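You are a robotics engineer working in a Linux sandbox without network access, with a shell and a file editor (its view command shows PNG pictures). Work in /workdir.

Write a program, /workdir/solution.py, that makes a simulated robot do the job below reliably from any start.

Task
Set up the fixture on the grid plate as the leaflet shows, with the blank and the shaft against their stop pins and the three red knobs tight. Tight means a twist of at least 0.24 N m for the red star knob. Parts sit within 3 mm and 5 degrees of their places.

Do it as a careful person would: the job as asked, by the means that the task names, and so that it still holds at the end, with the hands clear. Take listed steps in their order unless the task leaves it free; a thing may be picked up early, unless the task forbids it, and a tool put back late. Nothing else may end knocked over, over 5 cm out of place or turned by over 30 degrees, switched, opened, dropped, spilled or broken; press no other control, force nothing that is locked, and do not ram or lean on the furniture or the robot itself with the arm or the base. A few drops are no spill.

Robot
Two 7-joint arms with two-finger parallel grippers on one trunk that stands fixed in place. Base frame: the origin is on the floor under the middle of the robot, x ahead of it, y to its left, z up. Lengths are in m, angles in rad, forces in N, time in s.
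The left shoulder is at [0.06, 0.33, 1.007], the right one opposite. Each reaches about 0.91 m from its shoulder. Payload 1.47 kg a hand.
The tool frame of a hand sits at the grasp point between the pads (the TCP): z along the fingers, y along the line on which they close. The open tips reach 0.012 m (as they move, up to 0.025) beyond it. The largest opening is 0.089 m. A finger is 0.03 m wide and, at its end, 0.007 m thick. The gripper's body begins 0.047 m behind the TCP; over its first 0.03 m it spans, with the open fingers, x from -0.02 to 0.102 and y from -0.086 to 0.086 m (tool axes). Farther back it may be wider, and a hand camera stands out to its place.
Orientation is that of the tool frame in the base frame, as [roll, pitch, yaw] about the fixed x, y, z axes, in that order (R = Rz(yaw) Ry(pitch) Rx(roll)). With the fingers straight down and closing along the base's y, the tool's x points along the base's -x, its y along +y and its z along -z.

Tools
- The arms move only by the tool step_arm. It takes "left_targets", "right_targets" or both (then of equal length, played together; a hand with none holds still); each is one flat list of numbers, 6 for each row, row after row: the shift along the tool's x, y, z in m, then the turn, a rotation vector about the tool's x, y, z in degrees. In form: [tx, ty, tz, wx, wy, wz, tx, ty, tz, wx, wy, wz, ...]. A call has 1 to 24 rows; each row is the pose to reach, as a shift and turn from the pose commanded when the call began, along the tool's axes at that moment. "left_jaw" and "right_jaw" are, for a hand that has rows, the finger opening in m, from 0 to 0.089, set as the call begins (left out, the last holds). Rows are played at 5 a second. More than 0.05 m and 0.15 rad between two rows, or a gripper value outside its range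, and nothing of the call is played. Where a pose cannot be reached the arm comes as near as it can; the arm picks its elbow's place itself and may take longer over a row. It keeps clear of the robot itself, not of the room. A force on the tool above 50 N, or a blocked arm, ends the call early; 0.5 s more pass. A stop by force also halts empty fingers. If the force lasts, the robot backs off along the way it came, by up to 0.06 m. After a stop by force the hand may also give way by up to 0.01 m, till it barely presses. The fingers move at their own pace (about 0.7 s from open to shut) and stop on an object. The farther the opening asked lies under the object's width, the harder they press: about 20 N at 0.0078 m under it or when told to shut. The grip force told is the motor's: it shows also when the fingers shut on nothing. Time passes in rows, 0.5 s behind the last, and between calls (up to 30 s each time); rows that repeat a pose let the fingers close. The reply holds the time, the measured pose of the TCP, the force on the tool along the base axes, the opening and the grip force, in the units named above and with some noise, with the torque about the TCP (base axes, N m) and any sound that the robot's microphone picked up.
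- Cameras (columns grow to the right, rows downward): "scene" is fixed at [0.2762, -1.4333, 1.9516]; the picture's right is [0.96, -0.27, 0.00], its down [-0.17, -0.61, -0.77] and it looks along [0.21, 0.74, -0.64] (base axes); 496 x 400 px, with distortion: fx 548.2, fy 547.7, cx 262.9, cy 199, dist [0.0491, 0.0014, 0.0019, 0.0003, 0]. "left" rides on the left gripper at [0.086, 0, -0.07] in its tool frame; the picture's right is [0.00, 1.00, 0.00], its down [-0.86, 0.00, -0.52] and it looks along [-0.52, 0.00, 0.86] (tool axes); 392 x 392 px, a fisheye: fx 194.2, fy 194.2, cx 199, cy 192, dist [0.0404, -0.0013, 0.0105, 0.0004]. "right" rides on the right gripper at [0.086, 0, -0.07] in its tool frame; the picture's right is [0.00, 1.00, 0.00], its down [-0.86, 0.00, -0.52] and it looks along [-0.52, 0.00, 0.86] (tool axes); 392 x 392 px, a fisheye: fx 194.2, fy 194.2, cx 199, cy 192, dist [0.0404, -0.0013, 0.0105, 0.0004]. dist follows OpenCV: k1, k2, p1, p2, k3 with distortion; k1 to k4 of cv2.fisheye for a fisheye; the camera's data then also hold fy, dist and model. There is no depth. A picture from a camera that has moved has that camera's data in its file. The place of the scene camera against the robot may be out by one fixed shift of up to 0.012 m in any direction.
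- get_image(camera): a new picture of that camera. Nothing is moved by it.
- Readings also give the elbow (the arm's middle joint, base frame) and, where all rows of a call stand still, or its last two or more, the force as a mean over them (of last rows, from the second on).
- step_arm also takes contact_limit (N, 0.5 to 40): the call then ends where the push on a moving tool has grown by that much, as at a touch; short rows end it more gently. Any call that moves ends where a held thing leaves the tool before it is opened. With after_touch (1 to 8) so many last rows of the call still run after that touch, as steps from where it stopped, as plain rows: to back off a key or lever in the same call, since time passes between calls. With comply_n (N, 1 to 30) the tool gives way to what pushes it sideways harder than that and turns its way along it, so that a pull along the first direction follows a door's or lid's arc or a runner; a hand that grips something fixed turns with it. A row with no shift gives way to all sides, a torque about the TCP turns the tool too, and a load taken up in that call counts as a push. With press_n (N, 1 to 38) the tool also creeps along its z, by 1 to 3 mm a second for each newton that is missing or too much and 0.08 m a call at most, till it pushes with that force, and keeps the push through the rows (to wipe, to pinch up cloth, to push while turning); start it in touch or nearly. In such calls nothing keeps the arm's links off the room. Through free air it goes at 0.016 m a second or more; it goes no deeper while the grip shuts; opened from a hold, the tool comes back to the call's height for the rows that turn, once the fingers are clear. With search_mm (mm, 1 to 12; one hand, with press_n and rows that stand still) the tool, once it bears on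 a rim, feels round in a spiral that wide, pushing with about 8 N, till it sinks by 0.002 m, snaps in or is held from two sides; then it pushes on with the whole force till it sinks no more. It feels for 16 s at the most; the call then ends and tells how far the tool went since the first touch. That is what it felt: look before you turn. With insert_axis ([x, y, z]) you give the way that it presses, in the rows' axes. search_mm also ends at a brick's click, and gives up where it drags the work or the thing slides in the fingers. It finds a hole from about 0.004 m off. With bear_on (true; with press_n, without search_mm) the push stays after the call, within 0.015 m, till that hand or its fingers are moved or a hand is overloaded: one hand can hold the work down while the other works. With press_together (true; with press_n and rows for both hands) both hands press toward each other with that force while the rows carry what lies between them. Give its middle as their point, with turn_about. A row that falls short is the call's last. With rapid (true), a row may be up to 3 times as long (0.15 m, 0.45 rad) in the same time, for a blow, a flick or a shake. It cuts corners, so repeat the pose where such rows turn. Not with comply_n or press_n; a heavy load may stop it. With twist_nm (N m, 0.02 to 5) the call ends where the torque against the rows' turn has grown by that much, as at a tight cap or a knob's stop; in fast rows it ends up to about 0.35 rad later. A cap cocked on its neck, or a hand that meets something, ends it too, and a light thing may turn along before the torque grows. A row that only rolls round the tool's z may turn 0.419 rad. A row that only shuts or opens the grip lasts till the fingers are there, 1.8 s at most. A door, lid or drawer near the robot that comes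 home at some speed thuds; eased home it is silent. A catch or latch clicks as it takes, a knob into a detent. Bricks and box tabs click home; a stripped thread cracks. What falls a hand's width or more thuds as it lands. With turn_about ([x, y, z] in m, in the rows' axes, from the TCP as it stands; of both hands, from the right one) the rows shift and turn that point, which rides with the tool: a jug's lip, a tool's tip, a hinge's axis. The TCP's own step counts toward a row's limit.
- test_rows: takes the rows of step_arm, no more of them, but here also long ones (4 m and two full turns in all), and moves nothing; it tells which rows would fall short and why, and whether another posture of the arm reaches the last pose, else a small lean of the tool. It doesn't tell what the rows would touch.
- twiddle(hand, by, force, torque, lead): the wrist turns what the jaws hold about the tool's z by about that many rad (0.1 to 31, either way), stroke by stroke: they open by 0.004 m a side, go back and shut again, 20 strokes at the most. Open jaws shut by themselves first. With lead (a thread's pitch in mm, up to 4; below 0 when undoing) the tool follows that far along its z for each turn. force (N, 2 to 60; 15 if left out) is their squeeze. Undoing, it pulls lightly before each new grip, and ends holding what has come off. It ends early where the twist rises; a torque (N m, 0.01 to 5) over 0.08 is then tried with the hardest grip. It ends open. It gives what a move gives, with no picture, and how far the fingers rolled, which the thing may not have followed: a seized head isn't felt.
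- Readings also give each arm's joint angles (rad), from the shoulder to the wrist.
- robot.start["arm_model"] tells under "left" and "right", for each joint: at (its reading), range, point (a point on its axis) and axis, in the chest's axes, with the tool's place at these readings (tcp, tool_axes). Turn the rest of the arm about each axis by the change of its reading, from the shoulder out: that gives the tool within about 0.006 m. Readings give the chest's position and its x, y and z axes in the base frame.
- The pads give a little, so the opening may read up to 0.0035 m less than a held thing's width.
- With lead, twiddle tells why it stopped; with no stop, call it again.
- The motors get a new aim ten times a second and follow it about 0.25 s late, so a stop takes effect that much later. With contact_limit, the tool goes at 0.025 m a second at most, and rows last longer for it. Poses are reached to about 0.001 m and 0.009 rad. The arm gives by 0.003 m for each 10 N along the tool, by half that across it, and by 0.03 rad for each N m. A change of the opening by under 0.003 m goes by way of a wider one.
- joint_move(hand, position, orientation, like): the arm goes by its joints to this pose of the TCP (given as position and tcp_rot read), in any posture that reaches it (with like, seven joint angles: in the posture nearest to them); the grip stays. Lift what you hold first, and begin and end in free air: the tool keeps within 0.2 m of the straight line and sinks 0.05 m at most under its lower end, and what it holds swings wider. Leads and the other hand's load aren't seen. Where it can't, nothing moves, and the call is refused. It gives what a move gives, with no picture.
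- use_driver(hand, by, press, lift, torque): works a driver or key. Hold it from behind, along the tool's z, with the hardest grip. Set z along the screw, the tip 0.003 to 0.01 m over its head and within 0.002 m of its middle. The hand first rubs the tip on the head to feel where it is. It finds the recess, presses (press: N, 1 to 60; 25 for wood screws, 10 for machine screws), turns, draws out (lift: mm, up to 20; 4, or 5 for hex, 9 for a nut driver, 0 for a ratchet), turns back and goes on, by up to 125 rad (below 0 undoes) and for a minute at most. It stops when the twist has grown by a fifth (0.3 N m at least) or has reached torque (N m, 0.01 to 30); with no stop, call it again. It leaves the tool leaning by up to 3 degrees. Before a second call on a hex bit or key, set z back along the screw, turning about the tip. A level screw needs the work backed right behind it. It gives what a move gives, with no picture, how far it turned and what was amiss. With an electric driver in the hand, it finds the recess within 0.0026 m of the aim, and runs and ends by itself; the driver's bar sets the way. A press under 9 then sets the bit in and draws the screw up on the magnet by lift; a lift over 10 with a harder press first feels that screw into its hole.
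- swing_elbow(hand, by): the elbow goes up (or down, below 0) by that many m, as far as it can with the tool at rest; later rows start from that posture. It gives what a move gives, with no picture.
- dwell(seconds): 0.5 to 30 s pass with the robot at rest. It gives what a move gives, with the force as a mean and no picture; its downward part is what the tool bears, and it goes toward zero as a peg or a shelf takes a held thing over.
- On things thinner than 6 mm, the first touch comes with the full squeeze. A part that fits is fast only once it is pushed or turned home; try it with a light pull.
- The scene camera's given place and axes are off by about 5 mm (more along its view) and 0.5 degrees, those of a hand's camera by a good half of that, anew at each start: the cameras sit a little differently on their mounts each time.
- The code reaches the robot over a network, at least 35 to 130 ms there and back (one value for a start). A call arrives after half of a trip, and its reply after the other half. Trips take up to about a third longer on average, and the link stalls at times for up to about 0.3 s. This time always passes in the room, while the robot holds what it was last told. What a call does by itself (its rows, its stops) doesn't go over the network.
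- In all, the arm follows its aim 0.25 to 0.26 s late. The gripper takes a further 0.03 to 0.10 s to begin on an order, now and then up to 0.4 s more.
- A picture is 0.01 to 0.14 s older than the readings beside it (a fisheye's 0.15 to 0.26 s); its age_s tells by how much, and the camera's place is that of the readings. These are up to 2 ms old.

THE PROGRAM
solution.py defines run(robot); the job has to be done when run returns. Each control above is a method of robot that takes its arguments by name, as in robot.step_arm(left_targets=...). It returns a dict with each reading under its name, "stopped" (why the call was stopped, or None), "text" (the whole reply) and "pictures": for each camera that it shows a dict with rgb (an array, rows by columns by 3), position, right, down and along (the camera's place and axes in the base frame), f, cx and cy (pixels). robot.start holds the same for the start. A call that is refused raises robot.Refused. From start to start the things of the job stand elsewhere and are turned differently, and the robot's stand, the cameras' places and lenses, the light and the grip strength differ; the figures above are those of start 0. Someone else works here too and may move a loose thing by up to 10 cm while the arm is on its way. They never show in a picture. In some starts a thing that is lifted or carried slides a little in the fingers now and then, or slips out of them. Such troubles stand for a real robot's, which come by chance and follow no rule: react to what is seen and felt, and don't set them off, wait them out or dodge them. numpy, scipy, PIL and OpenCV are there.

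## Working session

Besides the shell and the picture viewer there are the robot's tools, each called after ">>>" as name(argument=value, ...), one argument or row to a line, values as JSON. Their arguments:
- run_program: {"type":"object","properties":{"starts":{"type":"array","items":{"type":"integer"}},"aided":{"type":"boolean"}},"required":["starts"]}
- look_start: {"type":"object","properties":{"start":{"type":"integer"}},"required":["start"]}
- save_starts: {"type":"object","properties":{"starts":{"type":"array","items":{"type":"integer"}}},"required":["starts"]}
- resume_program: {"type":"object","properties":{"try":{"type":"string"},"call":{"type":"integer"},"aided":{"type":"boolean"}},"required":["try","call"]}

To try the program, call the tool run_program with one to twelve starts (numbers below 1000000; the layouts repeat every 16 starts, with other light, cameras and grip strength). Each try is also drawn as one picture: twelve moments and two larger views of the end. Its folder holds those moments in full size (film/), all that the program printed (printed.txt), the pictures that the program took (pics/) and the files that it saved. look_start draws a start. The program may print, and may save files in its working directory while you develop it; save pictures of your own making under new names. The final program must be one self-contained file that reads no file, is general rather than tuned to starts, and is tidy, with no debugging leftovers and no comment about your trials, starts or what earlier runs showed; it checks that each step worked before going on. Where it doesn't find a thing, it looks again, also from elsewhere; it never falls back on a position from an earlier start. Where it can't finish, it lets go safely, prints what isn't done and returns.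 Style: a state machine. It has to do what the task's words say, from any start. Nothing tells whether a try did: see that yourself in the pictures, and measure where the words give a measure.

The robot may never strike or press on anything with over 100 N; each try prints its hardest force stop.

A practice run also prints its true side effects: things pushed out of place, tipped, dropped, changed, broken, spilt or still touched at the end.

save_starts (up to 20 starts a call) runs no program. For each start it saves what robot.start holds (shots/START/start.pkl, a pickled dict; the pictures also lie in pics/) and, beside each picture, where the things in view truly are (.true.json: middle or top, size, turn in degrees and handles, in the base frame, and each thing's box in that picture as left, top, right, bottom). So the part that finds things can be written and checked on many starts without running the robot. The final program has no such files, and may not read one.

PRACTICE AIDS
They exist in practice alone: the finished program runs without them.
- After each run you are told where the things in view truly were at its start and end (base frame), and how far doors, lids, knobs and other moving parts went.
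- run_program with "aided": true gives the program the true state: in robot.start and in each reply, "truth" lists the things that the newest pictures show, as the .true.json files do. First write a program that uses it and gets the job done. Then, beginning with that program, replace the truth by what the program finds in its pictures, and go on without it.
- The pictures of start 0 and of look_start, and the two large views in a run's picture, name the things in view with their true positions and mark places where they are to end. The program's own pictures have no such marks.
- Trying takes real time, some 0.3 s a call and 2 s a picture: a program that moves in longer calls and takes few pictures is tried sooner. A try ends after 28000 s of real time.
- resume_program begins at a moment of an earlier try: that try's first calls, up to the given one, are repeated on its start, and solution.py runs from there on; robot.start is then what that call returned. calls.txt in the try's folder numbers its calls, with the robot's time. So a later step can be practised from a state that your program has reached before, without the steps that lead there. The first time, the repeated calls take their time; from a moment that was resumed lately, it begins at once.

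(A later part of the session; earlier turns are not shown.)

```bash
    inside = np.min([across, 2 * FINGER_HALF_WIDTH - across, back], 0)
    between, firm = y[inside > 0], y[inside > 0.002]
    if len(firm) and 0.010 < np.ptp(between) < min(np.ptp(firm) + 0.001, 0.080):
        middle = (between.min() + between.max()) / 2
        return Grasp(kind, heading, tilt, corner + middle * Y, np.ptp(between), gap)


@functools.lru_cache(maxsize=None)
def makeshift_grasps(kind):
    """The ways to take hold of a part wherever it has come to lie, cheapest first: (cost, Grasp)."""
    heights = np.maximum([kind.middle - 0.010, kind.middle - 0.005, kind.high[2] - 0.008], 0.0015)
    options = []
    for heading, tilt, (rank, height), shift, gap in itertools.product(
            np.arange(0, kind.period or 90, 90), (0, 15, 25, 35, 45, 55), enumerate(np.unique(heights.round(4))),
            (0, -0.008, 0.008, -0.018, 0.018), (JAW_GAP, 0.003)):
        grasp = closing_on(kind, heading, tilt, np.array([shift - setback(tilt), 0, height]), gap)
        if grasp and (kind.period or abs(shift) < 0.01):
            options.append((0.8 * rank + 0.5 * (tilt / 45) ** 2 + 100 * abs(shift) + 10 * grasp.width
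                            + (gap < JAW_GAP), grasp))
    return sorted(options, key=lambda option: option[0])


@functools.lru_cache(maxsize=None)
def rolling_grasp(kind):
    """The steep grasp with which the hand can roll a fallen part forward by a quarter turn."""
    R = lean(0, STEEP_TILT)
    x, _, z = kind.middle * UP + R @ [-FINGER_HALF_WIDTH, 0, 0.008]
    x = min(x, kind.high[0] - 0.0015 - 2 * FINGER_HALF_WIDTH * R[0, 0])
    return closing_on(kind, 0, STEEP_TILT, np.array([x, 0, max(z, 0.002)]), JAW_GAP)


class Move:
    """A plan to bring a thing somewhere: the arm, the grasp, and the part's pose at both ends."""

    def __init__(self, cost=np.inf, arm=None, grasp=None, thing=None, start=None, end=None):
        self.cost, self.arm, self.grasp, self.thing, self.start, self.end = cost, arm, grasp, thing, start, end


def plan_fitting(arms, sources, place, things):
    """The best Move that brings one of the upright things to the place."""
    best = Move()
    for arm, (cost, grasp) in itertools.product(arms, grasps(sources[0].kind)):
        if cost >= best.cost:
            continue
        if grasp.kind is KNOB:
            sweep = grasp.sweep(arm, place, things)
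            place_cost, end = (20 / len(sweep), sweep[0]) if len(sweep) > 8 else (np.inf, None)
        else:
            place_cost, end = grasp.best_stance(arm, place, grasp.loose, [t for t in things if t not in sources])
        for thing in sources:
            if cost + place_cost < best.cost:
                pick_cost, start = grasp.best_stance(arm, thing.pose, grasp.open, [t for t in things if t is not thing])
                if cost + place_cost + pick_cost < best.cost:
                    best = Move(cost + place_cost + pick_cost, arm, grasp, thing, start, end)
    return best


def resting_places(kind, R, spots, things):
    """Poses in which a part, turned by R and then any way round, would rest on one of the spots: (cost, pose)."""
    points = kind.points @ R.T
    rest = Pose(-np.r_[(R @ (kind.middle * UP))[:2], points[:, 2].min()], R)
    places = []
    for (rank, spot), yaw in itertools.product(enumerate(spots), range(0, 360, 15)):
        pose = flat(*spot, yaw) * rest
        room = min(thing.gap(pose(kind.points[::3])).min() for thing in things if thing.kind is not BENCH)
        if room > 0.008:
            places.append((0.2 * rank + max(1 - room / 0.025, 0), pose))
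    return places


def best_place(arm, grasp, places, things):
    """Of places with a cost of their own, the best to set a held part down at: (cost, pose)."""
    best = (np.inf, None)
    for cost, pose in places:
        cost += grasp.cost(arm, pose, grasp.loose, things, best[0] - cost)
        if cost < best[0]:
            best = (cost, pose)
    return best


def plan_shift(arms, thing, options, places, things):
    """The best Move that takes a thing, by one of the grasps, to one of the places."""
    best, places = Move(), sorted(places, key=lambda place: place[0])
    for (cost, grasp), arm in itertools.product(options, arms):
        if not places or cost + places[0][0] >= best.cost:
            break
        pick_cost, start = grasp.best_stance(arm, thing.pose, grasp.open, things)
        if cost + pick_cost + places[0][0] < best.cost:
            place_cost, end = best_place(arm, grasp, places, things)
            if cost + pick_cost + place_cost < best.cost:
                best = Move(cost + pick_cost + place_cost, arm, grasp, thing, start, end)
    return best


def plan_roll(arms, thing, spots, things):
    """The best Move that rolls a fallen thing a quarter turn nearer to upright."""
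    places = resting_places(thing.kind, turn(np.pi / 2 * Y), spots, things)
    return plan_shift(arms, thing, [(0.0, rolling_grasp(thing.kind))], places, things)


def plan_fetch(arms, thing, places, things):
    """The best Move that takes a thing to where it can be dealt with: a fallen one to where it can be rolled."""
    if thing.kind is not thing.kind.upright:
        roll = rolling_grasp(thing.kind)
        places = [(cost + min(8, *(roll.cost(arm, pose, roll.open, things) for arm in arms)), pose)
                  for cost, pose in places]
    return plan_shift(arms, thing, makeshift_grasps(thing.kind), places, things)
E
cat > src/g_job.py <<'E'


# ---------------------------------------------------------------- the job

class Step:
    """One line of the leaflet: a kind of part and its place in the plate's frame."""

    def __init__(self, kind, place):
        self.kind, self.place = kind, place
        self.thing, self.twist, self.troubles = None, 0.0, 0

    def is_done(self):
        return self.thing is not None and (self.kind is not KNOB or self.twist >= TIGHT)

    def __str__(self):
        row, column = np.round(self.place.p[:2] / PITCH).astype(int)
        return f'the {self.kind.name} at row {row}, column {column}'


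SHAFT_LEVEL = 0.0182
STEPS = ([(PAD, Pose(hole(ij))) for ij in PAD_HOLES] + [(PIN, Pose(hole(ij))) for ij in PIN_HOLES]
         + [(POST, Pose(hole(ij))) for ij in POST_HOLES] + [(VEE, Pose(hole((i, -1)))) for i in (1, -1)]
         + [(SHAFT, flat(0.012, -PITCH, SHAFT_LEVEL)), (BLANK, flat(0.002, 0.084, PAD.high[2]))]
         + [(STRAP, flat(*hole(ij, CLAMP_LEVEL), yaw)) for ij, yaw in zip(STUDS, (180, 90, 0))]
         + [(KNOB, Pose(hole(ij, CLAMP_LEVEL + STRAP.high[2]))) for ij in STUDS])
# No finger fits between the seated shaft and its stud, so the shaft is let go on the vees' far flank.
SHAFT_RELEASE = np.array([-0.005, 0.0055, 0.0055])
HEADROOM = 0.020
OVERTRAVEL = 0.0005
THREAD, LEAD = 0.009, 0.00125
TIGHT, FIRM = 0.26, 0.31
SURE, LIKELY = 0.78, 0.62
TROUBLES_PER_STEP = 8

# How far a part may be off its place in the plate's frame, from and to, and turned by how many degrees.
TOLERANCES = {BLANK: ((-0.0005, -0.0005, -0.002), (0.0022, 0.0022, 0.002), 2.0),
              SHAFT: ((-0.0006, -0.002, -0.002), (0.0024, 0.002, 0.002), 2.0),
              STRAP: ((-0.0022, -0.0022, -0.003), (0.0022, 0.0022, 0.003), 2.5),
              KNOB: ((-0.003, -0.003, -0.003), (0.003, 0.003, THREAD + 0.003), 8.0)}
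PEG_TOLERANCE = ((-0.003, -0.003, -0.004), (0.003, 0.003, 0.004), 8.0)

# Where the hands look from: offset from the plate's middle, heading and tilt.
PLATE_LOOKS = {'right': [((-0.04, -0.02, 0.16), 20, 30), ((-0.06, 0.0, 0.14), -40, 10),
                         ((-0.06, -0.02, 0.14), 80, 10), ((-0.02, -0.02, 0.14), 20, 45)],
               'left': [((-0.04, 0.05, 0.16), -25, 30), ((-0.07, 0.07, 0.14), 30, 15),
                        ((-0.07, 0.07, 0.14), -85, 15), ((-0.02, 0.05, 0.14), -25, 45)]}
RACK_LOOKS = [((-0.08, 0.34, 0.16), 0, 28), ((-0.16, 0.30, 0.13), 0, 30)]
BENCH_LOOKS = [((-0.20, -0.26, 0.15), 0, 28), ((-0.18, -0.40, 0.15), 0, 28),
               ((0.02, -0.36, 0.15), -10, 30), ((0.0, -0.24, 0.15), 10, 30)]
# From the plate's middle: where the bench is searched, and where a part may be set down for a new grip.
SEARCH_AREAS = [(x, y, 0.0) for x in (-0.10, 0.10) for y in np.arange(-0.5, 0.55, 0.2)]
SPOTS = [(-0.160, y, -PLATE_THICKNESS) for y in (0.0, 0.06, -0.06, 0.12)] + [
    (x, y, -PLATE_THICKNESS) for x in (-0.11, -0.02) for y in (-0.26, -0.36)]


class Job:
    """The state machine. Each state is a method that returns the next one; any Trouble leads to `recover`."""

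    def __init__(self, robot):
        self.robot = robot
        self.arms = {name: Arm(robot, name) for name in ('right', 'left')}
        self.steps = [Step(*step) for step in STEPS]
        self.step = self.steps[0]
        self.furniture, self.stock, self.trail, self.phantoms = [], [], [], []
        self.plate = self.cradle = self.busy = self.move = self.held = self.stray = self.arrival = None
        self.calibrated = self.straps_checked = False

    def run(self):
        state = self.unfold
        while state:
            print('==', state.__name__, self.step)  #D
            self.robot.tag = f'{state.__name__} {self.step.kind.name}'  #D
            try:
                state = state()
            except (Trouble, self.robot.Refused) as trouble:
                print(f'Trouble with {self.step}: {trouble}.')
                builtins.print(int(self.busy.reading['t']), state.__name__, f'{self.step}: {trouble}'[4:150])  #D
                self.step.troubles += 1
                state = self.recover if self.step.troubles <= TROUBLES_PER_STEP else self.give_up

    # ---- what is where

    def things(self):
        return self.furniture + self.stock + [step.thing for step in self.steps if step.thing]

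    def place(self, step):
        return self.plate * step.place

    def spots(self):
        return self.plate(SPOTS)

    def free_places(self, kind, things):
        """Where a part may be set down as it lies, with a cost for each."""
        if kind is SHAFT and self.cradle:
            return [(0.0, self.cradle * flat(0, 0, CRADLE_LEVEL, yaw)) for yaw in (0, 180)]
        return resting_places(kind, np.eye(3), self.spots(), things)

    def offset(self, step, thing):
        """How far a thing is from the step's place, along the plate's axes."""
        return (thing.pose.p - self.place(step).p) @ self.plate.R

    def is_in_place(self, step, thing):
        low, high, degrees = TOLERANCES.get(step.kind, PEG_TOLERANCE)
        offset, kind = self.offset(step, thing), thing.kind
        turned = wrap(thing.pose.yaw - self.place(step).yaw, kind.period) if kind.period else 0.0
        tilt = abs(np.degrees(thing.pose.R[2, 0])) if kind is SHAFT else thing.pose.tilt
        print('offset', kind.name, offset * 1000, round(turned, 1), round(tilt, 1))  #D
        return kind is step.kind and np.all((low <= offset) & (offset <= high)) and max(abs(turned), tilt) <= degrees

    def holds(self):
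        return self.held is not None and abs(self.move.arm.opening - self.move.grasp.width) < 0.004

    def expect_hold(self):
        if not self.holds():
            raise Trouble('the fingers do not hold it')

    # ---- getting about

    def clear_level(self, *poses):
        """The height of the tool at which hand and load, turned as in any of the poses, pass over everything."""
        points = hand_points(0.03)
        if self.held:
            points = np.vstack([points, self.held(self.move.grasp.kind.points)])
        tallest = max([self.plate.p[2] + STUD_HEIGHT] + [thing.top for thing in self.things()])
        return tallest + HEADROOM + max(-(points @ pose.R.T)[:, 2].min() for pose in poses)

    def route(self, arm, goal):
        """The way to the goal, or to the clear level over it. A steep hand rights itself before it turns."""
        level = self.clear_level(arm.pose, goal)
        ends = []
        for pose in (arm.pose, goal):
            pose = within_reach(arm, pose.shifted(max(level - pose.p[2], 0) * UP))
            heading, tilt, _ = lean_of(pose.R)
            ends.append([pose, within_reach(arm, Pose(pose.p, lean(heading, 25)))] if tilt > STEEP_TILT - 8 else [pose])
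        return ends[0][int(arm.pose.p[2] > level - 0.003):] + ends[1][::-1]

    def park(self, arm):
        arm.go(*self.route(arm, arm.home), rest=0, tolerance=0.05)
        arm.unfold()

    def travel(self, arm, goal, jaw=None):
        """Takes a hand to the goal, with the other hand parked."""
        if self.busy not in (None, arm):
            self.park(self.busy)
        self.busy = arm
        route = self.route(arm, goal)
        stopped = arm.follow(route, jaw=jaw, rest=3)
        if arm.is_wound():
            print('WOUND', arm.read('joint angles'))  #D
            self.park(arm)
        if stopped or not arm.is_at(route[-1], 0.004):
            arm.go(*self.route(arm, goal), jaw=jaw, rest=3)
        if not arm.is_at(goal, 0.004):
            arm.go(goal, step=0.02, rest=3)

    def look_from(self, arm, offset, heading, tilt):
        self.travel(arm, Pose(self.plate.p + offset, lean(heading, tilt)), jaw=0.089)
        return arm.look()

    def look_round(self, point):
        """Pictures of a spot from four sides."""
        arm = min(self.arms.values(), key=lambda a: np.linalg.norm(point - a.shoulder) - 0.06 * (a is self.busy))
        heading = bearing(arm, point)
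        R = lean(heading, 12 if np.linalg.norm((point - arm.shoulder)[:2]) < 0.70 else 30)
        views = []
        for ahead, aside in ((-0.05, -0.08), (-0.12, 0), (-0.05, 0.08), (0, 0)):
            x, y, _ = point + yawed(heading) @ [ahead, aside, 0]
            tool = Pose((min(x, self.plate.p[0] + PLATE_HALF[0]), y, self.clear_level(Pose(R=R))), R)
            self.travel(arm, within_reach(arm, tool, EASY_REACH), jaw=0.089)
            views.append(arm.look())
        return views

    def descend(self, arm, tool):
        """Lowers the open fingers round a part and shuts them."""
        if arm.follow([tool], step=0.01, contact_limit=5):
            arm.snags.append(tool)
            raise Trouble('the fingers met something on the way down')
        arm.trim(tool)
        arm.grip(0)

    def rise(self, arm):
        arm.go(arm.pose.shifted(HOVER * UP), step=0.02, rest=3)

    # ---- states: getting to know the bench

    def unfold(self):
        for arm in self.arms.values():
            arm.unfold()
        return self.find_plate

    def find_plate(self):
        """Finds the plate, and with its pattern of holes the true places of the hand cameras."""
        self.plate = spot_plate(View(self.robot.get_image(camera='scene')['pictures']['scene']))
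        for arm in self.arms.values():
            self.plate = self.plate or spot_plate(arm.look())
        if self.plate is None:
            raise Trouble('the grid plate is not to be seen')
        views = {name: [self.look_from(arm, *look) for look in PLATE_LOOKS[name]] for name, arm in self.arms.items()}
        rough = spot_plate(views['right'][0]) or spot_plate(views['left'][0]) or self.plate
        self.plate, mounts, misfit = calibrate(views, rough, {name: arm.mount for name, arm in self.arms.items()})
        print('plate', self.plate.p, self.plate.yaw, misfit)  #D
        if misfit > 0.5:
            raise Trouble('the grid plate does not match its pictures')
        for name, mount in mounts.items():
            self.arms[name].mount = mount
        foot = self.plate.shifted(-PLATE_THICKNESS * UP)
        self.furniture = [Thing(BENCH, foot), Thing(PLATE, foot)]
        self.furniture += [Thing(PLATE_CLAMP, foot * flat(0, side * 0.160, 0)) for side in (-1, 1)]
        self.furniture += [Thing(STUD, self.plate * Pose(hole(ij))) for ij in STUDS]
        self.calibrated = True
        return self.survey_bench

    def survey_bench(self):
        """Finds the loose parts beside the plate."""
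        views = [self.look_from(self.arms['right'], *look) for look in BENCH_LOOKS]
        low, high = self.plate([(-0.24, -0.62, 0), (0.28, -0.07, 0)])
        self.stock = [thing for thing in self.stock if thing.kind.upright.pegs or thing is self.stray]
        for kind in (BLANK, SHAFT, KNOB, STRAP):
            wanted = (sum(step.kind is kind and not step.thing for step in self.steps)
                      - sum(thing.kind.upright is kind for thing in self.stock))
            for merit, thing in seek(kind, views, low, high, self.things(), fallen=False)[:wanted] if wanted else []:
                print('found', kind.name, thing.pose.p, thing.pose.yaw, merit)  #D
                if merit > LIKELY:
                    self.stock.append(thing)
                    if kind is SHAFT and self.cradle is None:
                        self.cradle = flat(*thing.pose.p[:2], self.furniture[0].top, thing.pose.yaw)
                        self.furniture.append(Thing(CRADLE, self.cradle))
        return self.choose

    def survey_rack(self):
        """Finds the rack, and with it the parts in its slots."""
        views = [self.look_from(self.arms['left'], *look) for look in RACK_LOOKS]
        low, high = self.plate([(-0.27, 0.13, 0), (0.18, 0.63, 0)])
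        rack, support = max((fit(RACK, pose, views) for _, pose in hunt(RACK, self.furniture[0].top, views, low, high, 3)),
                            key=lambda fitted: fitted[1], default=(None, 0.0))
        print('rack', rack.p, rack.yaw, support)  #D
        if support < 0.5:
            raise Trouble('the rack is not to be seen')
        rack = flat(*rack.p, wrap(rack.yaw, 180))
        self.furniture.append(Thing(RACK, rack))
        self.stock += [Thing(kind, rack * flat(*xy, RACK_THICKNESS)) for kind, xy in RACK_SLOTS]
        return self.choose

    def search(self):
        """Looks for the step's part: first where it was last, then ever farther over the bench."""
        step, place = self.step, self.place(self.step)
        near = self.trail[-1] if self.trail else place.p
        areas = sorted(self.plate(SEARCH_AREAS), key=lambda area: np.linalg.norm(area - near))
        best, searched = (LIKELY, None), []
        for area in self.trail[::-1] + areas:
            if any(np.linalg.norm((area - other)[:2]) < 0.05 for other in searched):
                continue
            searched.append(area)
            views = self.look_round(area)
            likely = [Thing(step.kind, place)] if np.linalg.norm((area - place.p)[:2]) < 0.1 else []
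            for merit, thing in seek(step.kind, views, area - 0.13, area + 0.13, self.things(), likely)[:2]:
                print('maybe', thing.centre, round(merit, 2), np.round(thing.note, 2))  #D
                if merit < LIKELY - 0.1 or best[0] > SURE:
                    break
                close = views if np.linalg.norm((thing.centre - area)[:2]) < 0.04 else self.look_round(thing.centre)
                for merit, thing in seek(step.kind, close, thing.centre - 0.02, thing.centre + 0.02, self.things(), [thing])[:1]:
                    print('close', [(round(m, 2), ([t.kind.upright] + t.kind.upright.fallen).index(t.kind), round(t.pose.tilt)) for m, t in seek.rated[:6]], np.round(thing.note, 2))  #D
                    merit -= 0.1 * sum(np.linalg.norm(thing.centre - phantom) < 0.01 for phantom in self.phantoms)
                    best = max(best, (merit, thing), key=lambda rated: rated[0])
            if best[0] > SURE:
                break
        thing = best[1]
        if thing is None:
            raise Trouble('it is nowhere to be seen')
        print('FOUND', thing.kind.name, ([step.kind] + step.kind.fallen).index(thing.kind), thing.centre, round(thing.pose.yaw), round(thing.pose.tilt), round(best[0], 2))  #D
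        self.robot.compare(thing)  #D
        self.trail = [thing.centre]
        if self.is_in_place(step, thing):
            return self.run_down if step.kind is KNOB else self.accept
        self.stray = thing
        self.stock.append(thing)
        return self.survey_bench if step.troubles % 3 == 2 and not step.kind.pegs else self.choose

    # ---- states: moving a part

    def choose(self):
        self.move = None
        if not any(thing.kind is RACK for thing in self.furniture):
            return self.survey_rack
        step = next((step for step in self.steps if not step.thing), None)
        if step is None:
            return self.choose_knob
        if step.kind is KNOB and not self.straps_checked:
            return self.check_straps
        self.step = step
        return self.plan if any(thing.kind.upright is step.kind for thing in self.stock) else self.search

    def plan(self):
        """Chooses the next move: to the part's place if that can be done, or else one that prepares it."""
        kind, place, things, arms = self.step.kind, self.place(self.step), self.things(), self.arms.values()
        sources = [self.stray] if self.stray else [thing for thing in self.stock if thing.kind is kind]
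        others = [thing for thing in things if thing is not sources[0]]
        upright, level = sources[0].kind is kind, sources[0].pose.tilt < 8
        move, self.arrival = Move(), {BLANK: self.lay_blank, SHAFT: self.lay_shaft, STRAP: self.slip_on,
                                      KNOB: self.screw_on}.get(kind, self.insert)
        if upright and level:
            move = plan_fitting(arms, sources, place.shifted(self.plate.R @ SHAFT_RELEASE) if kind is SHAFT else place, things)
            for other in self.steps:
                if move.cost > 4 and kind.pegs and other.kind is kind and other is not self.step and not other.thing:
                    first = plan_fitting(arms, sources, self.place(other), things)
                    first.cost += 1.5 + plan_fitting(arms, [Thing(kind, self.place(other))], place, things).cost
                    move = min(move, first, key=lambda m: m.cost)
        elif level:
            move, self.arrival = plan_roll(arms, sources[0], self.spots(), others), self.set_down
        if move.grasp is None or move.cost == np.inf:
            move = plan_fetch(arms, sources[0], self.free_places(sources[0].kind, others), others)
            self.arrival = self.set_down
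        if move.grasp is None:
            self.stock.remove(sources[0])
            self.stray, self.trail = None, [sources[0].centre]
            raise Trouble('there is no way to take hold of it')
        self.move = move
        print('plan', round(move.cost, 2), self.arrival.__name__, move.arm.name, np.round(lean_of((move.start * move.grasp.tool).R)), np.round(lean_of((move.end * move.grasp.tool).R)), round(move.grasp.width, 4), move.start.p, move.end.p)  #D
        return self.approach

    def approach(self):
        """Hovers over the part and makes sure that it is still there."""
        move, arm, kind = self.move, self.move.arm, self.move.thing.kind
        hover = (move.start * move.grasp.tool).shifted(HOVER * UP)
        wide = min(move.grasp.open + 0.02, 0.089)
        self.travel(arm, hover, wide if crowding(hover, wide, self.things()) < 1 else move.grasp.open)
        view = arm.look()
        pose, support = fit(kind, move.start, [view], floor=move.start.p[2] if kind.pegs else -np.inf)
        merit, shift = 0.6 * support + 0.4 * likeness(kind, pose, [view]), np.linalg.norm(pose.p - move.start.p)
        print('refit', (pose.p - move.start.p) * 1000, round(pose.yaw - move.start.yaw, 1), round(support, 2), round(merit, 2))  #D
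        is_stray, self.stray = move.thing is self.stray, None
        self.stock.remove(move.thing)
        self.trail = [move.thing.centre]
        if not is_stray and (support < 0.4 or merit < 0.55 or shift > 0.004):
            self.move = None
            return self.search
        if not is_stray and not kind.pegs:
            move.start = pose
        return self.pick

    def pick(self):
        move, arm = self.move, self.move.arm
        tool = move.start * move.grasp.tool
        arm.go(tool.shifted(0.035 * UP), jaw=move.grasp.open)
        self.descend(arm, tool)
        print('width', arm.opening, (arm.pose.p - tool.p) * 1000)  #D
        if abs(arm.opening - move.grasp.width) > 0.004:
            self.phantoms.append(move.thing.centre)
            raise Trouble('the fingers did not close on it')
        meant = move.grasp.tool.inv()
        self.held = meant.shifted(((arm.pose.inv() * move.start).p - meant.p) * [1, 0, 1])
        arm.go(arm.pose.shifted(0.02 * UP), step=0.008, rest=0)
        self.expect_hold()
        return self.carry

    def carry(self):
        move, arm = self.move, self.move.arm
        tool = move.end * self.held.inv()
        self.travel(arm, tool.shifted((self.clear_level(tool) - tool.p[2]) * UP))
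        self.expect_hold()
        self.trail.append(move.end.p)
        self.robot.in_hand(self)  #D
        return self.arrival

    def lower(self, tool, height):
        """Brings the held part down to a height over a pose of the tool. True if it met something before."""
        arm = self.move.arm
        arm.go(tool.shifted((height + 0.010) * UP), step=0.015, rest=1)
        if arm.follow([tool.shifted(height * UP)], step=0.005, contact_limit=5):
            return True
        arm.trim(tool.shifted(height * UP))
        return False

    def sink(self, entry):
        """Lowers the held part into or over its mate, which it meets `entry` above its place."""
        arm, tool = self.move.arm, self.move.end * self.held.inv()
        if not self.lower(tool, entry + 0.002):
            arm.feel(-(entry + 0.004) * UP, 7)
        print('sink', (arm.pose.p - tool.p) * 1000)  #D
        if arm.pose.p[2] - tool.p[2] > 0.006:
            arm.search(10, 4)
            print('searched', (arm.pose.p - tool.p) * 1000)  #D
        self.expect_hold()
        if arm.pose.p[2] - tool.p[2] > 0.006:
            raise Trouble('it does not go home')

    def insert(self):
        self.sink(PEG_LENGTH)
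        return self.release

    def slip_on(self):
        self.sink(STUD_HEIGHT - CLAMP_LEVEL)
        return self.release

    def lay_blank(self):
        """Lowers the blank to just over its pads, slides it up to the pins and sets it down."""
        arm, tool = self.move.arm, self.move.end * self.held.inv()
        x, y, _ = self.plate.R.T
        clear = tool.shifted(-0.002 * x - 0.003 * y)
        arm.go(Pose((*clear.p[:2], arm.pose.p[2]), clear.R))
        self.lower(clear, 0.050)
        arm.feel((tool.p[2] + 0.002 - arm.pose.p[2]) * UP, 5)
        if arm.pose.p[2] - tool.p[2] > 0.006:
            raise Trouble('it met something on the way down')
        snug = tool.shifted(OVERTRAVEL * (x + y))
        for _ in range(3):
            rest = (snug.p - arm.pose.p) * [1, 1, 0]
            if np.linalg.norm(rest) < 0.0003 or arm.feel(rest, 5, 0.001):
                break
        print('blank', (arm.pose.p - tool.p) * 1000)  #D
        arm.feel(-0.006 * UP, 4, 0.001)
        print('blank', (arm.pose.p - tool.p) * 1000)  #D
        self.expect_hold()
        return self.release

    def lay_shaft(self):
        arm, tool = self.move.arm, self.move.end * self.held.inv()
        self.lower(tool, 0.045)
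        arm.feel((tool.p[2] - 0.003 - arm.pose.p[2]) * UP, 4)
        print('down', (arm.pose.p - tool.p) * 1000)  #D
        self.expect_hold()
        if arm.pose.p[2] - tool.p[2] > 0.005:
            raise Trouble('it met something on the way down')
        self.held = None
        arm.grip(self.move.grasp.width + 0.004)
        arm.go(arm.pose.shifted(0.06 * UP), step=0.005)
        return self.push_shaft

    def push_shaft(self):
        """Pushes the shaft along its vees up to the stop pin, with the shut fingers."""
        arm, ahead = self.move.arm, self.plate.R[:, 0]
        R = lean(self.plate.yaw, 25)
        end = self.place(self.step)([SHAFT.low[0] + OVERTRAVEL, 0, SHAFT.middle])
        touch = Pose(end - R @ [FINGER_HALF_WIDTH, 0, tip_depth(0)], R)
        start = touch.shifted(-0.016 * ahead)
        self.travel(arm, start.shifted(0.06 * UP), jaw=0)
        if arm.feel(-0.06 * UP, 4, 0.01):
            raise Trouble('there is no room behind it')
        stopped = arm.follow([touch.shifted(-0.0015 * ahead)], 0.002, contact_limit=8)
        for _ in range(4):
            rest = (touch.p - arm.pose.p) @ ahead
            if stopped or rest < 0.0002:
                break
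            stopped = arm.feel(min(rest, 0.0009) * ahead, 5, 0.001)
        print('push', (arm.pose.p - touch.p) * 1000)  #D
        arm.go(start, start.shifted(0.06 * UP), rest=3)
        return self.check

    def set_down(self):
        """Sets the held part down on the bench, to take it anew."""
        arm, tool = self.move.arm, self.move.end * self.held.inv()
        if not self.lower(tool, 0.004):
            arm.feel(-0.007 * UP, 2.5, 0.001)
        print('down', (arm.pose.p - tool.p) * 1000)  #D
        self.held = None
        arm.grip(self.move.grasp.loose)
        self.rise(arm)
        self.move = None
        return self.search

    def release(self):
        self.held = None
        self.move.arm.grip(self.move.grasp.loose)
        self.rise(self.move.arm)
        return self.check

    def check(self):
        """Looks whether the part sits where it was put."""
        kind, arm = self.step.kind, self.move.arm
        if kind.pegs:
            pose, support = fit(kind, self.move.end, [arm.look()], floor=self.plate.p[2])
            print('placed', (pose.p - self.move.end.p) * 1000, round(support, 2))  #D
            if np.linalg.norm(self.move.end.p - self.place(self.step).p) > 0.001:
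                self.stock.append(Thing(kind, self.move.end))
                return self.choose
            if support > 0.4 and np.linalg.norm(pose.p - self.move.end.p) < 0.003:
                return self.accept
        elif self.sits_well(self.step):
            return self.accept
        self.step.troubles += 1
        self.move = None
        return self.search

    def sits_well(self, step):
        """Whether pictures from all round show the step's part in its place."""
        place = self.place(step)
        pose, support = fit(step.kind, place, self.look_round(place.p), np.eye(6)[[0, 1, 2, 4, 5]], (5, 4, 2.5, 1.5, 1.5))
        print('sits', round(support, 2))  #D
        self.robot.compare(Thing(step.kind, pose))  #D
        return support > 0.35 and self.is_in_place(step, Thing(step.kind, pose))

    def accept(self):
        self.step.thing = Thing(self.step.kind, self.place(self.step))
        self.trail, self.phantoms = [], []
        for arm in self.arms.values():
            arm.snags = []
        return self.choose

    def check_straps(self):
        """Before the knobs go on: a loose strap may have been turned since it was put on."""
        for step in self.steps:
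            if step.kind is STRAP and not self.has_knob(step) and not self.sits_well(step):
                self.step, step.thing, self.trail = step, None, [self.place(step).p]
                step.troubles += 1
                return self.search if step.troubles <= TROUBLES_PER_STEP else self.give_up
        self.straps_checked = True
        return self.choose

    def has_knob(self, strap):
        return any(step.kind is KNOB and step.thing and np.allclose(step.place.p[:2], strap.place.p[:2])
                   for step in self.steps)

    # ---- states: the knobs

    def stroke(self, arm, tool, sweep, height):
        """Turns the gripped knob through the sweep, down along its thread. True once it has seated."""
        rows = [(stance * tool).shifted((height - LEAD * SWEEP_STEP * k / 360) * UP) for k, stance in enumerate(sweep)]
        stopped = arm.play(rows[1:] + rows[-1:], twist_nm=0.15)
        print('stroke', stopped)  #D
        return bool(stopped)

    def knob_grasp(self):
        """The arm, grasp and sweep for turning the step's knob on its stud."""
        arm, things = self.arms['right'], [thing for thing in self.things() if thing is not self.step.thing]
        options = [(cost, grasp, grasp.sweep(arm, self.place(self.step), things)) for cost, grasp in grasps(KNOB)]
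        _, grasp, sweep = min(options, key=lambda option: option[0] + 20 / (len(option[2]) + 0.1))
        if len(sweep) < 6:
            raise Trouble('there is no room to turn it')
        return arm, grasp, sweep

    def screw_on(self):
        """Sets the knob on its stud, starts it on the thread, and tries with a light pull that it has caught."""
        arm, tool = self.move.arm, self.held.inv()
        sweep = self.move.grasp.sweep(arm, self.place(self.step), self.things())
        for _ in range(2):
            if not self.lower(sweep[0] * tool, THREAD + 0.003) and not arm.feel(-0.008 * UP, 4, 0.001):
                raise Trouble('it did not meet its stud')
            height = (arm.pose * self.held).p[2] - sweep[0].p[2]
            print('down', height, len(sweep))  #D
            self.stroke(arm, tool, sweep, height)
            self.expect_hold()
            before = arm.pose
            caught = arm.feel(0.003 * UP, 3, 0.001)
            print('pull', caught, (arm.pose.p - before.p) * 1000, arm.force)  #D
            if caught:
                arm.go(before)
                self.held = None
                arm.grip(self.move.grasp.open + 0.002)
                self.rise(arm)
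                return self.run_down
            arm.go(arm.pose.shifted(0.010 * UP))
        raise Trouble('it does not catch the thread')

    def run_down(self):
        """Turns the knob, stroke by stroke, till it seats on the strap."""
        arm, grasp, sweep = self.knob_grasp()
        self.move = Move(0.0, arm, grasp)
        drop = LEAD * SWEEP_STEP * (len(sweep) - 1) / 360
        back = [(stance * grasp.tool).shifted(drop * UP) for stance in sweep[::-1]]
        self.travel(arm, back[-1].shifted(HOVER * UP), jaw=grasp.open + 0.002)
        self.descend(arm, back[-1])
        for count in range(int(1.25 * THREAD / drop)):
            if abs(arm.opening - grasp.width) > 0.004:
                raise Trouble('the fingers did not close on it')
            seated = self.stroke(arm, grasp.tool, sweep, drop)
            arm.grip(grasp.open + 0.002)
            if seated:
                print('turns', (count + 1) * drop / LEAD)  #D
                self.rise(arm)
                return self.accept
            arm.play(back[1:] + back[-1:])
            arm.grip(0)
        raise Trouble('it does not seat')

    def choose_knob(self):
        self.step = next((step for step in self.steps if not step.is_done()), self.step)
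        return self.inspect if self.step.is_done() else self.tighten

    def tighten(self):
        """Turns the seated knob on degree by degree, till the wrist feels a firm twist."""
        step, (arm, grasp, sweep) = self.step, self.knob_grasp()
        self.move = Move(0.0, arm, grasp)
        tool = sweep[max(len(sweep) // 2 - 5, 0)] * grasp.tool
        self.travel(arm, tool.shifted(HOVER * UP), jaw=grasp.open + 0.002)
        self.descend(arm, tool)
        twists = [0.0]
        while len(twists) < min(80, SWEEP_STEP * (len(sweep) - 1)) and step.twist < FIRM:
            twists.append(arm.nudge(-1.0, self.place(step).p))
            step.twist = max(step.twist, min(twists[-2:]))
        print('twists', np.round(twists, 2).tolist(), arm.read('grasp_force'))  #D
        arm.grip(grasp.open + 0.002)
        self.rise(arm)
        if not step.is_done():
            step.thing, self.trail = None, [self.place(step).p]
            raise Trouble('it is not tight')
        return self.choose

    # ---- states: when something has gone wrong, and the end

    def recover(self):
        """Gets the hand clear. A part still in it is set down for a new grip; any other is looked for."""
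        if not self.calibrated:
            return self.unfold
        arm, move = self.busy, self.move
        self.straps_checked = False
        if self.holds() and not arm.feel(0.025 * UP, 12, 0.005):
            things = self.things()
            R = np.eye(3) if move.end.tilt < 45 else turn(np.pi / 2 * Y)
            places = self.free_places(move.grasp.kind, things) if move.end.tilt < 45 else resting_places(
                move.grasp.kind, R, self.spots(), things)
            _, end = best_place(arm, move.grasp, places, things)
            if end:
                move.end, self.arrival = end, self.set_down
                return self.carry
        if self.held:
            self.trail.append((arm.pose * self.held).p)
        self.held = self.move = None
        if move and move.arm is arm:
            arm.grip(max(arm.opening, move.grasp.loose))
        arm.feel(max(self.clear_level(arm.pose) - arm.pose.p[2], 0) * UP, 15, 0.01)
        if arm.is_wound():
            self.park(arm)
        return self.search if self.trail and not self.stray and not self.step.thing else self.choose

    def inspect(self):
        """A last look at the work and the straps."""
        for step in self.steps:
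            if step.kind in (SHAFT, BLANK, STRAP) and not self.sits_well(step):
                print(f'Not seen in its place at the end: {step}.')
                builtins.print(f'END: {step} not in place')  #D
        return self.finish

    def give_up(self):
        """Lowers a part that is still held till it rests on something, and lets go."""
        arm = self.busy
        with contextlib.suppress(Trouble, self.robot.Refused):
            if self.holds():
                arm.feel((self.furniture[0].top - arm.pose.p[2]) * UP, 4, 0.005)
            if self.move:
                self.held = None
                arm.grip(max(arm.opening, self.move.grasp.loose))
                self.rise(arm)
        return self.finish

    def finish(self):
        with contextlib.suppress(Trouble, self.robot.Refused):
            if self.busy:
                self.park(self.busy)
        left = [str(step) for step in self.steps if not step.is_done()]
        print('Not done: ' + '; '.join(left) + '.' if left else 'The fixture is set up and the knobs are tight.')
        builtins.print('left', len(left), 'twists', [round(s.twist, 2) for s in self.steps if s.kind is KNOB])  #D


def run(robot):
    Job(robot).run()
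E
python3 - <<'E'
p='/workdir/src/a_head.py'; s=open(p).read()
s=s.replace("import functools\n","import contextlib\nimport functools\n"); open(p,'w').write(s)
p='/workdir/src/x_debug.py'; s=open(p).read()
s=s.replace('''    def __getattr__(s, name):''','''    def true_of(s, kind, centre):
        key = kind.name.split()[-1] if kind.name not in ('strap clamp', 'vee block') else kind.name.split()[0]
        T = [t for t in s.truth or [] if key in t['name']]
        return min(T, key=lambda t: np.linalg.norm(np.array(t['centre']) - centre), default=None)
    def compare(s, thing):
        k = thing.kind.upright; P = thing.pose * thing.kind.frame
        c = P((k.points.min(0) + k.points.max(0)) / 2); t = s.true_of(k, c)
        if t: print('truth - seen', np.round((np.array(t['centre']) - c) * 1000, 1), 'tilt', t.get('tilt'), round(P.tilt), 'yaw', t['yaw'], round(P.yaw, 1))
    def in_hand(s, job):
        if s.truth is None: return
        arm = job.move.arm; v = arm.look(); kind = job.move.grasp.kind; pose = v.tool * job.held
        ahead = unit(v.tool.R[:, 0] * [1, 1, 0]); seen, support = fit(kind, pose, [v], np.array([[*ahead, 0, 0, 0]]))
        print('in hand', round((seen.p - pose.p) @ ahead * 1000, 1), round(support, 2), arm.opening); s.compare(Thing(kind, pose))
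    def __getattr__(s, name):''')
open(p,'w').write(s)
E
python3 build.py && python3 t18.py 020_start28
```

```text
1828 lines
28 11 rest pad way1 m0.91 [0.85 1.   0.  ] [0.005 0.011] z0.740 tilt0 alt 0.00 other 0.58 1s [([0.005, 0.005], 90)]
28 18 rest pad way0 m0.89 [0.91 1.   0.  ] [0.001 0.   ] z0.775 tilt9 alt 0.00 other 0.60 1s [([0.0, 0.0], 0)]
28 25 stop pin way1 m0.86 [0.78 0.99 0.  ] [-0.036  0.01 ] z0.762 tilt0 alt 0.00 other 0.56 2s [([-0.03, 0.008], 90)]
28 29 stop pin way1 m0.81 [0.72 0.93 0.  ] [0.023 0.024] z0.740 tilt0 alt 0.00 other 0.64 2s [([0.017, 0.026], 90)]
28 33 stop pin way1 m0.74 [0.6  0.98 0.01] [0.006 0.015] z0.740 tilt0 alt 0.00 other 0.55 2s [([0.002, 0.011], 90)]
28 40 heel post way1 m0.74 [0.63 0.91 0.  ] [-0.059  0.004] z0.740 tilt0 alt 0.00 other 0.63 2s [([-0.053, 0.002], 90)]
28 44 heel post way1 m0.86 [0.79 0.95 0.  ] [ 0.007 -0.036] z0.762 tilt0 alt 0.00 other 0.47 2s [([0.005, -0.027], 90)]
28 48 vee block way1 m0.82 [0.9  1.   0.12] [-0.012 -0.042] z0.762 tilt0 alt 0.00 other 0.63 5s [([-0.018, -0.043], 90)]
28 52 vee block way0 m0.87 [0.79 1.   0.  ] [-0.001 -0.002] z0.774 tilt0 alt 0.00 other 0.00 4s [([-0.001, -0.001], 0)]
28 60 shaft way0 m0.98 [0.97 1.   0.  ] [-0.129 -0.089] z0.740 tilt0 alt 0.00 other 0.00 3s [([-0.129, -0.088], 8)]
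28 64 blank way0 m0.89 [0.83 1.   0.  ] [-0.001 -0.01 ] z0.740 tilt0 alt 0.00 other 0.63 3s [([0.0, -0.01], 0)]
28 68 strap cla way0 m0.59 [0.31 1.   0.  ] [0.025 0.054] z0.762 tilt0 alt 0.00 other 0.58 7s [([0.189, -0.003], 180)]
28 72 strap cla way1 m0.86 [0.88 0.83 0.  ] [-0.007  0.002] z0.762 tilt0 alt 0.00 other 0.63 7s [([-0.008, 0.001], 180)]
```

```bash
cd /workdir && ls && wc -l src/*
```

```text
base.py
build.py
cal005.pkl
dev.py
e0.py
e1.py
e2.py
e3.py
e5.py
e6.py
e7.py
kin.py
lg
pics
r0.py
r1.py
runs
sheet.py
shots
solution.py
src
src_old19
start0
t1.py
t10.py
t11.py
t12.py
t13.py
t14.py
t15.py
t16.py
t17.py
t18.py
t2.py
t3.py
t4.py
t5.py
t6.py
t7.py
t8.py
t9.py
tools.py
v
   82 src/a_head.py
  143 src/b_view.py
   73 src/c_plate.py
  427 src/d_parts.py
  152 src/e_arm.py
  250 src/f_plan.py
  655 src/g_job.py
   45 src/x_debug.py
 1827 total
```

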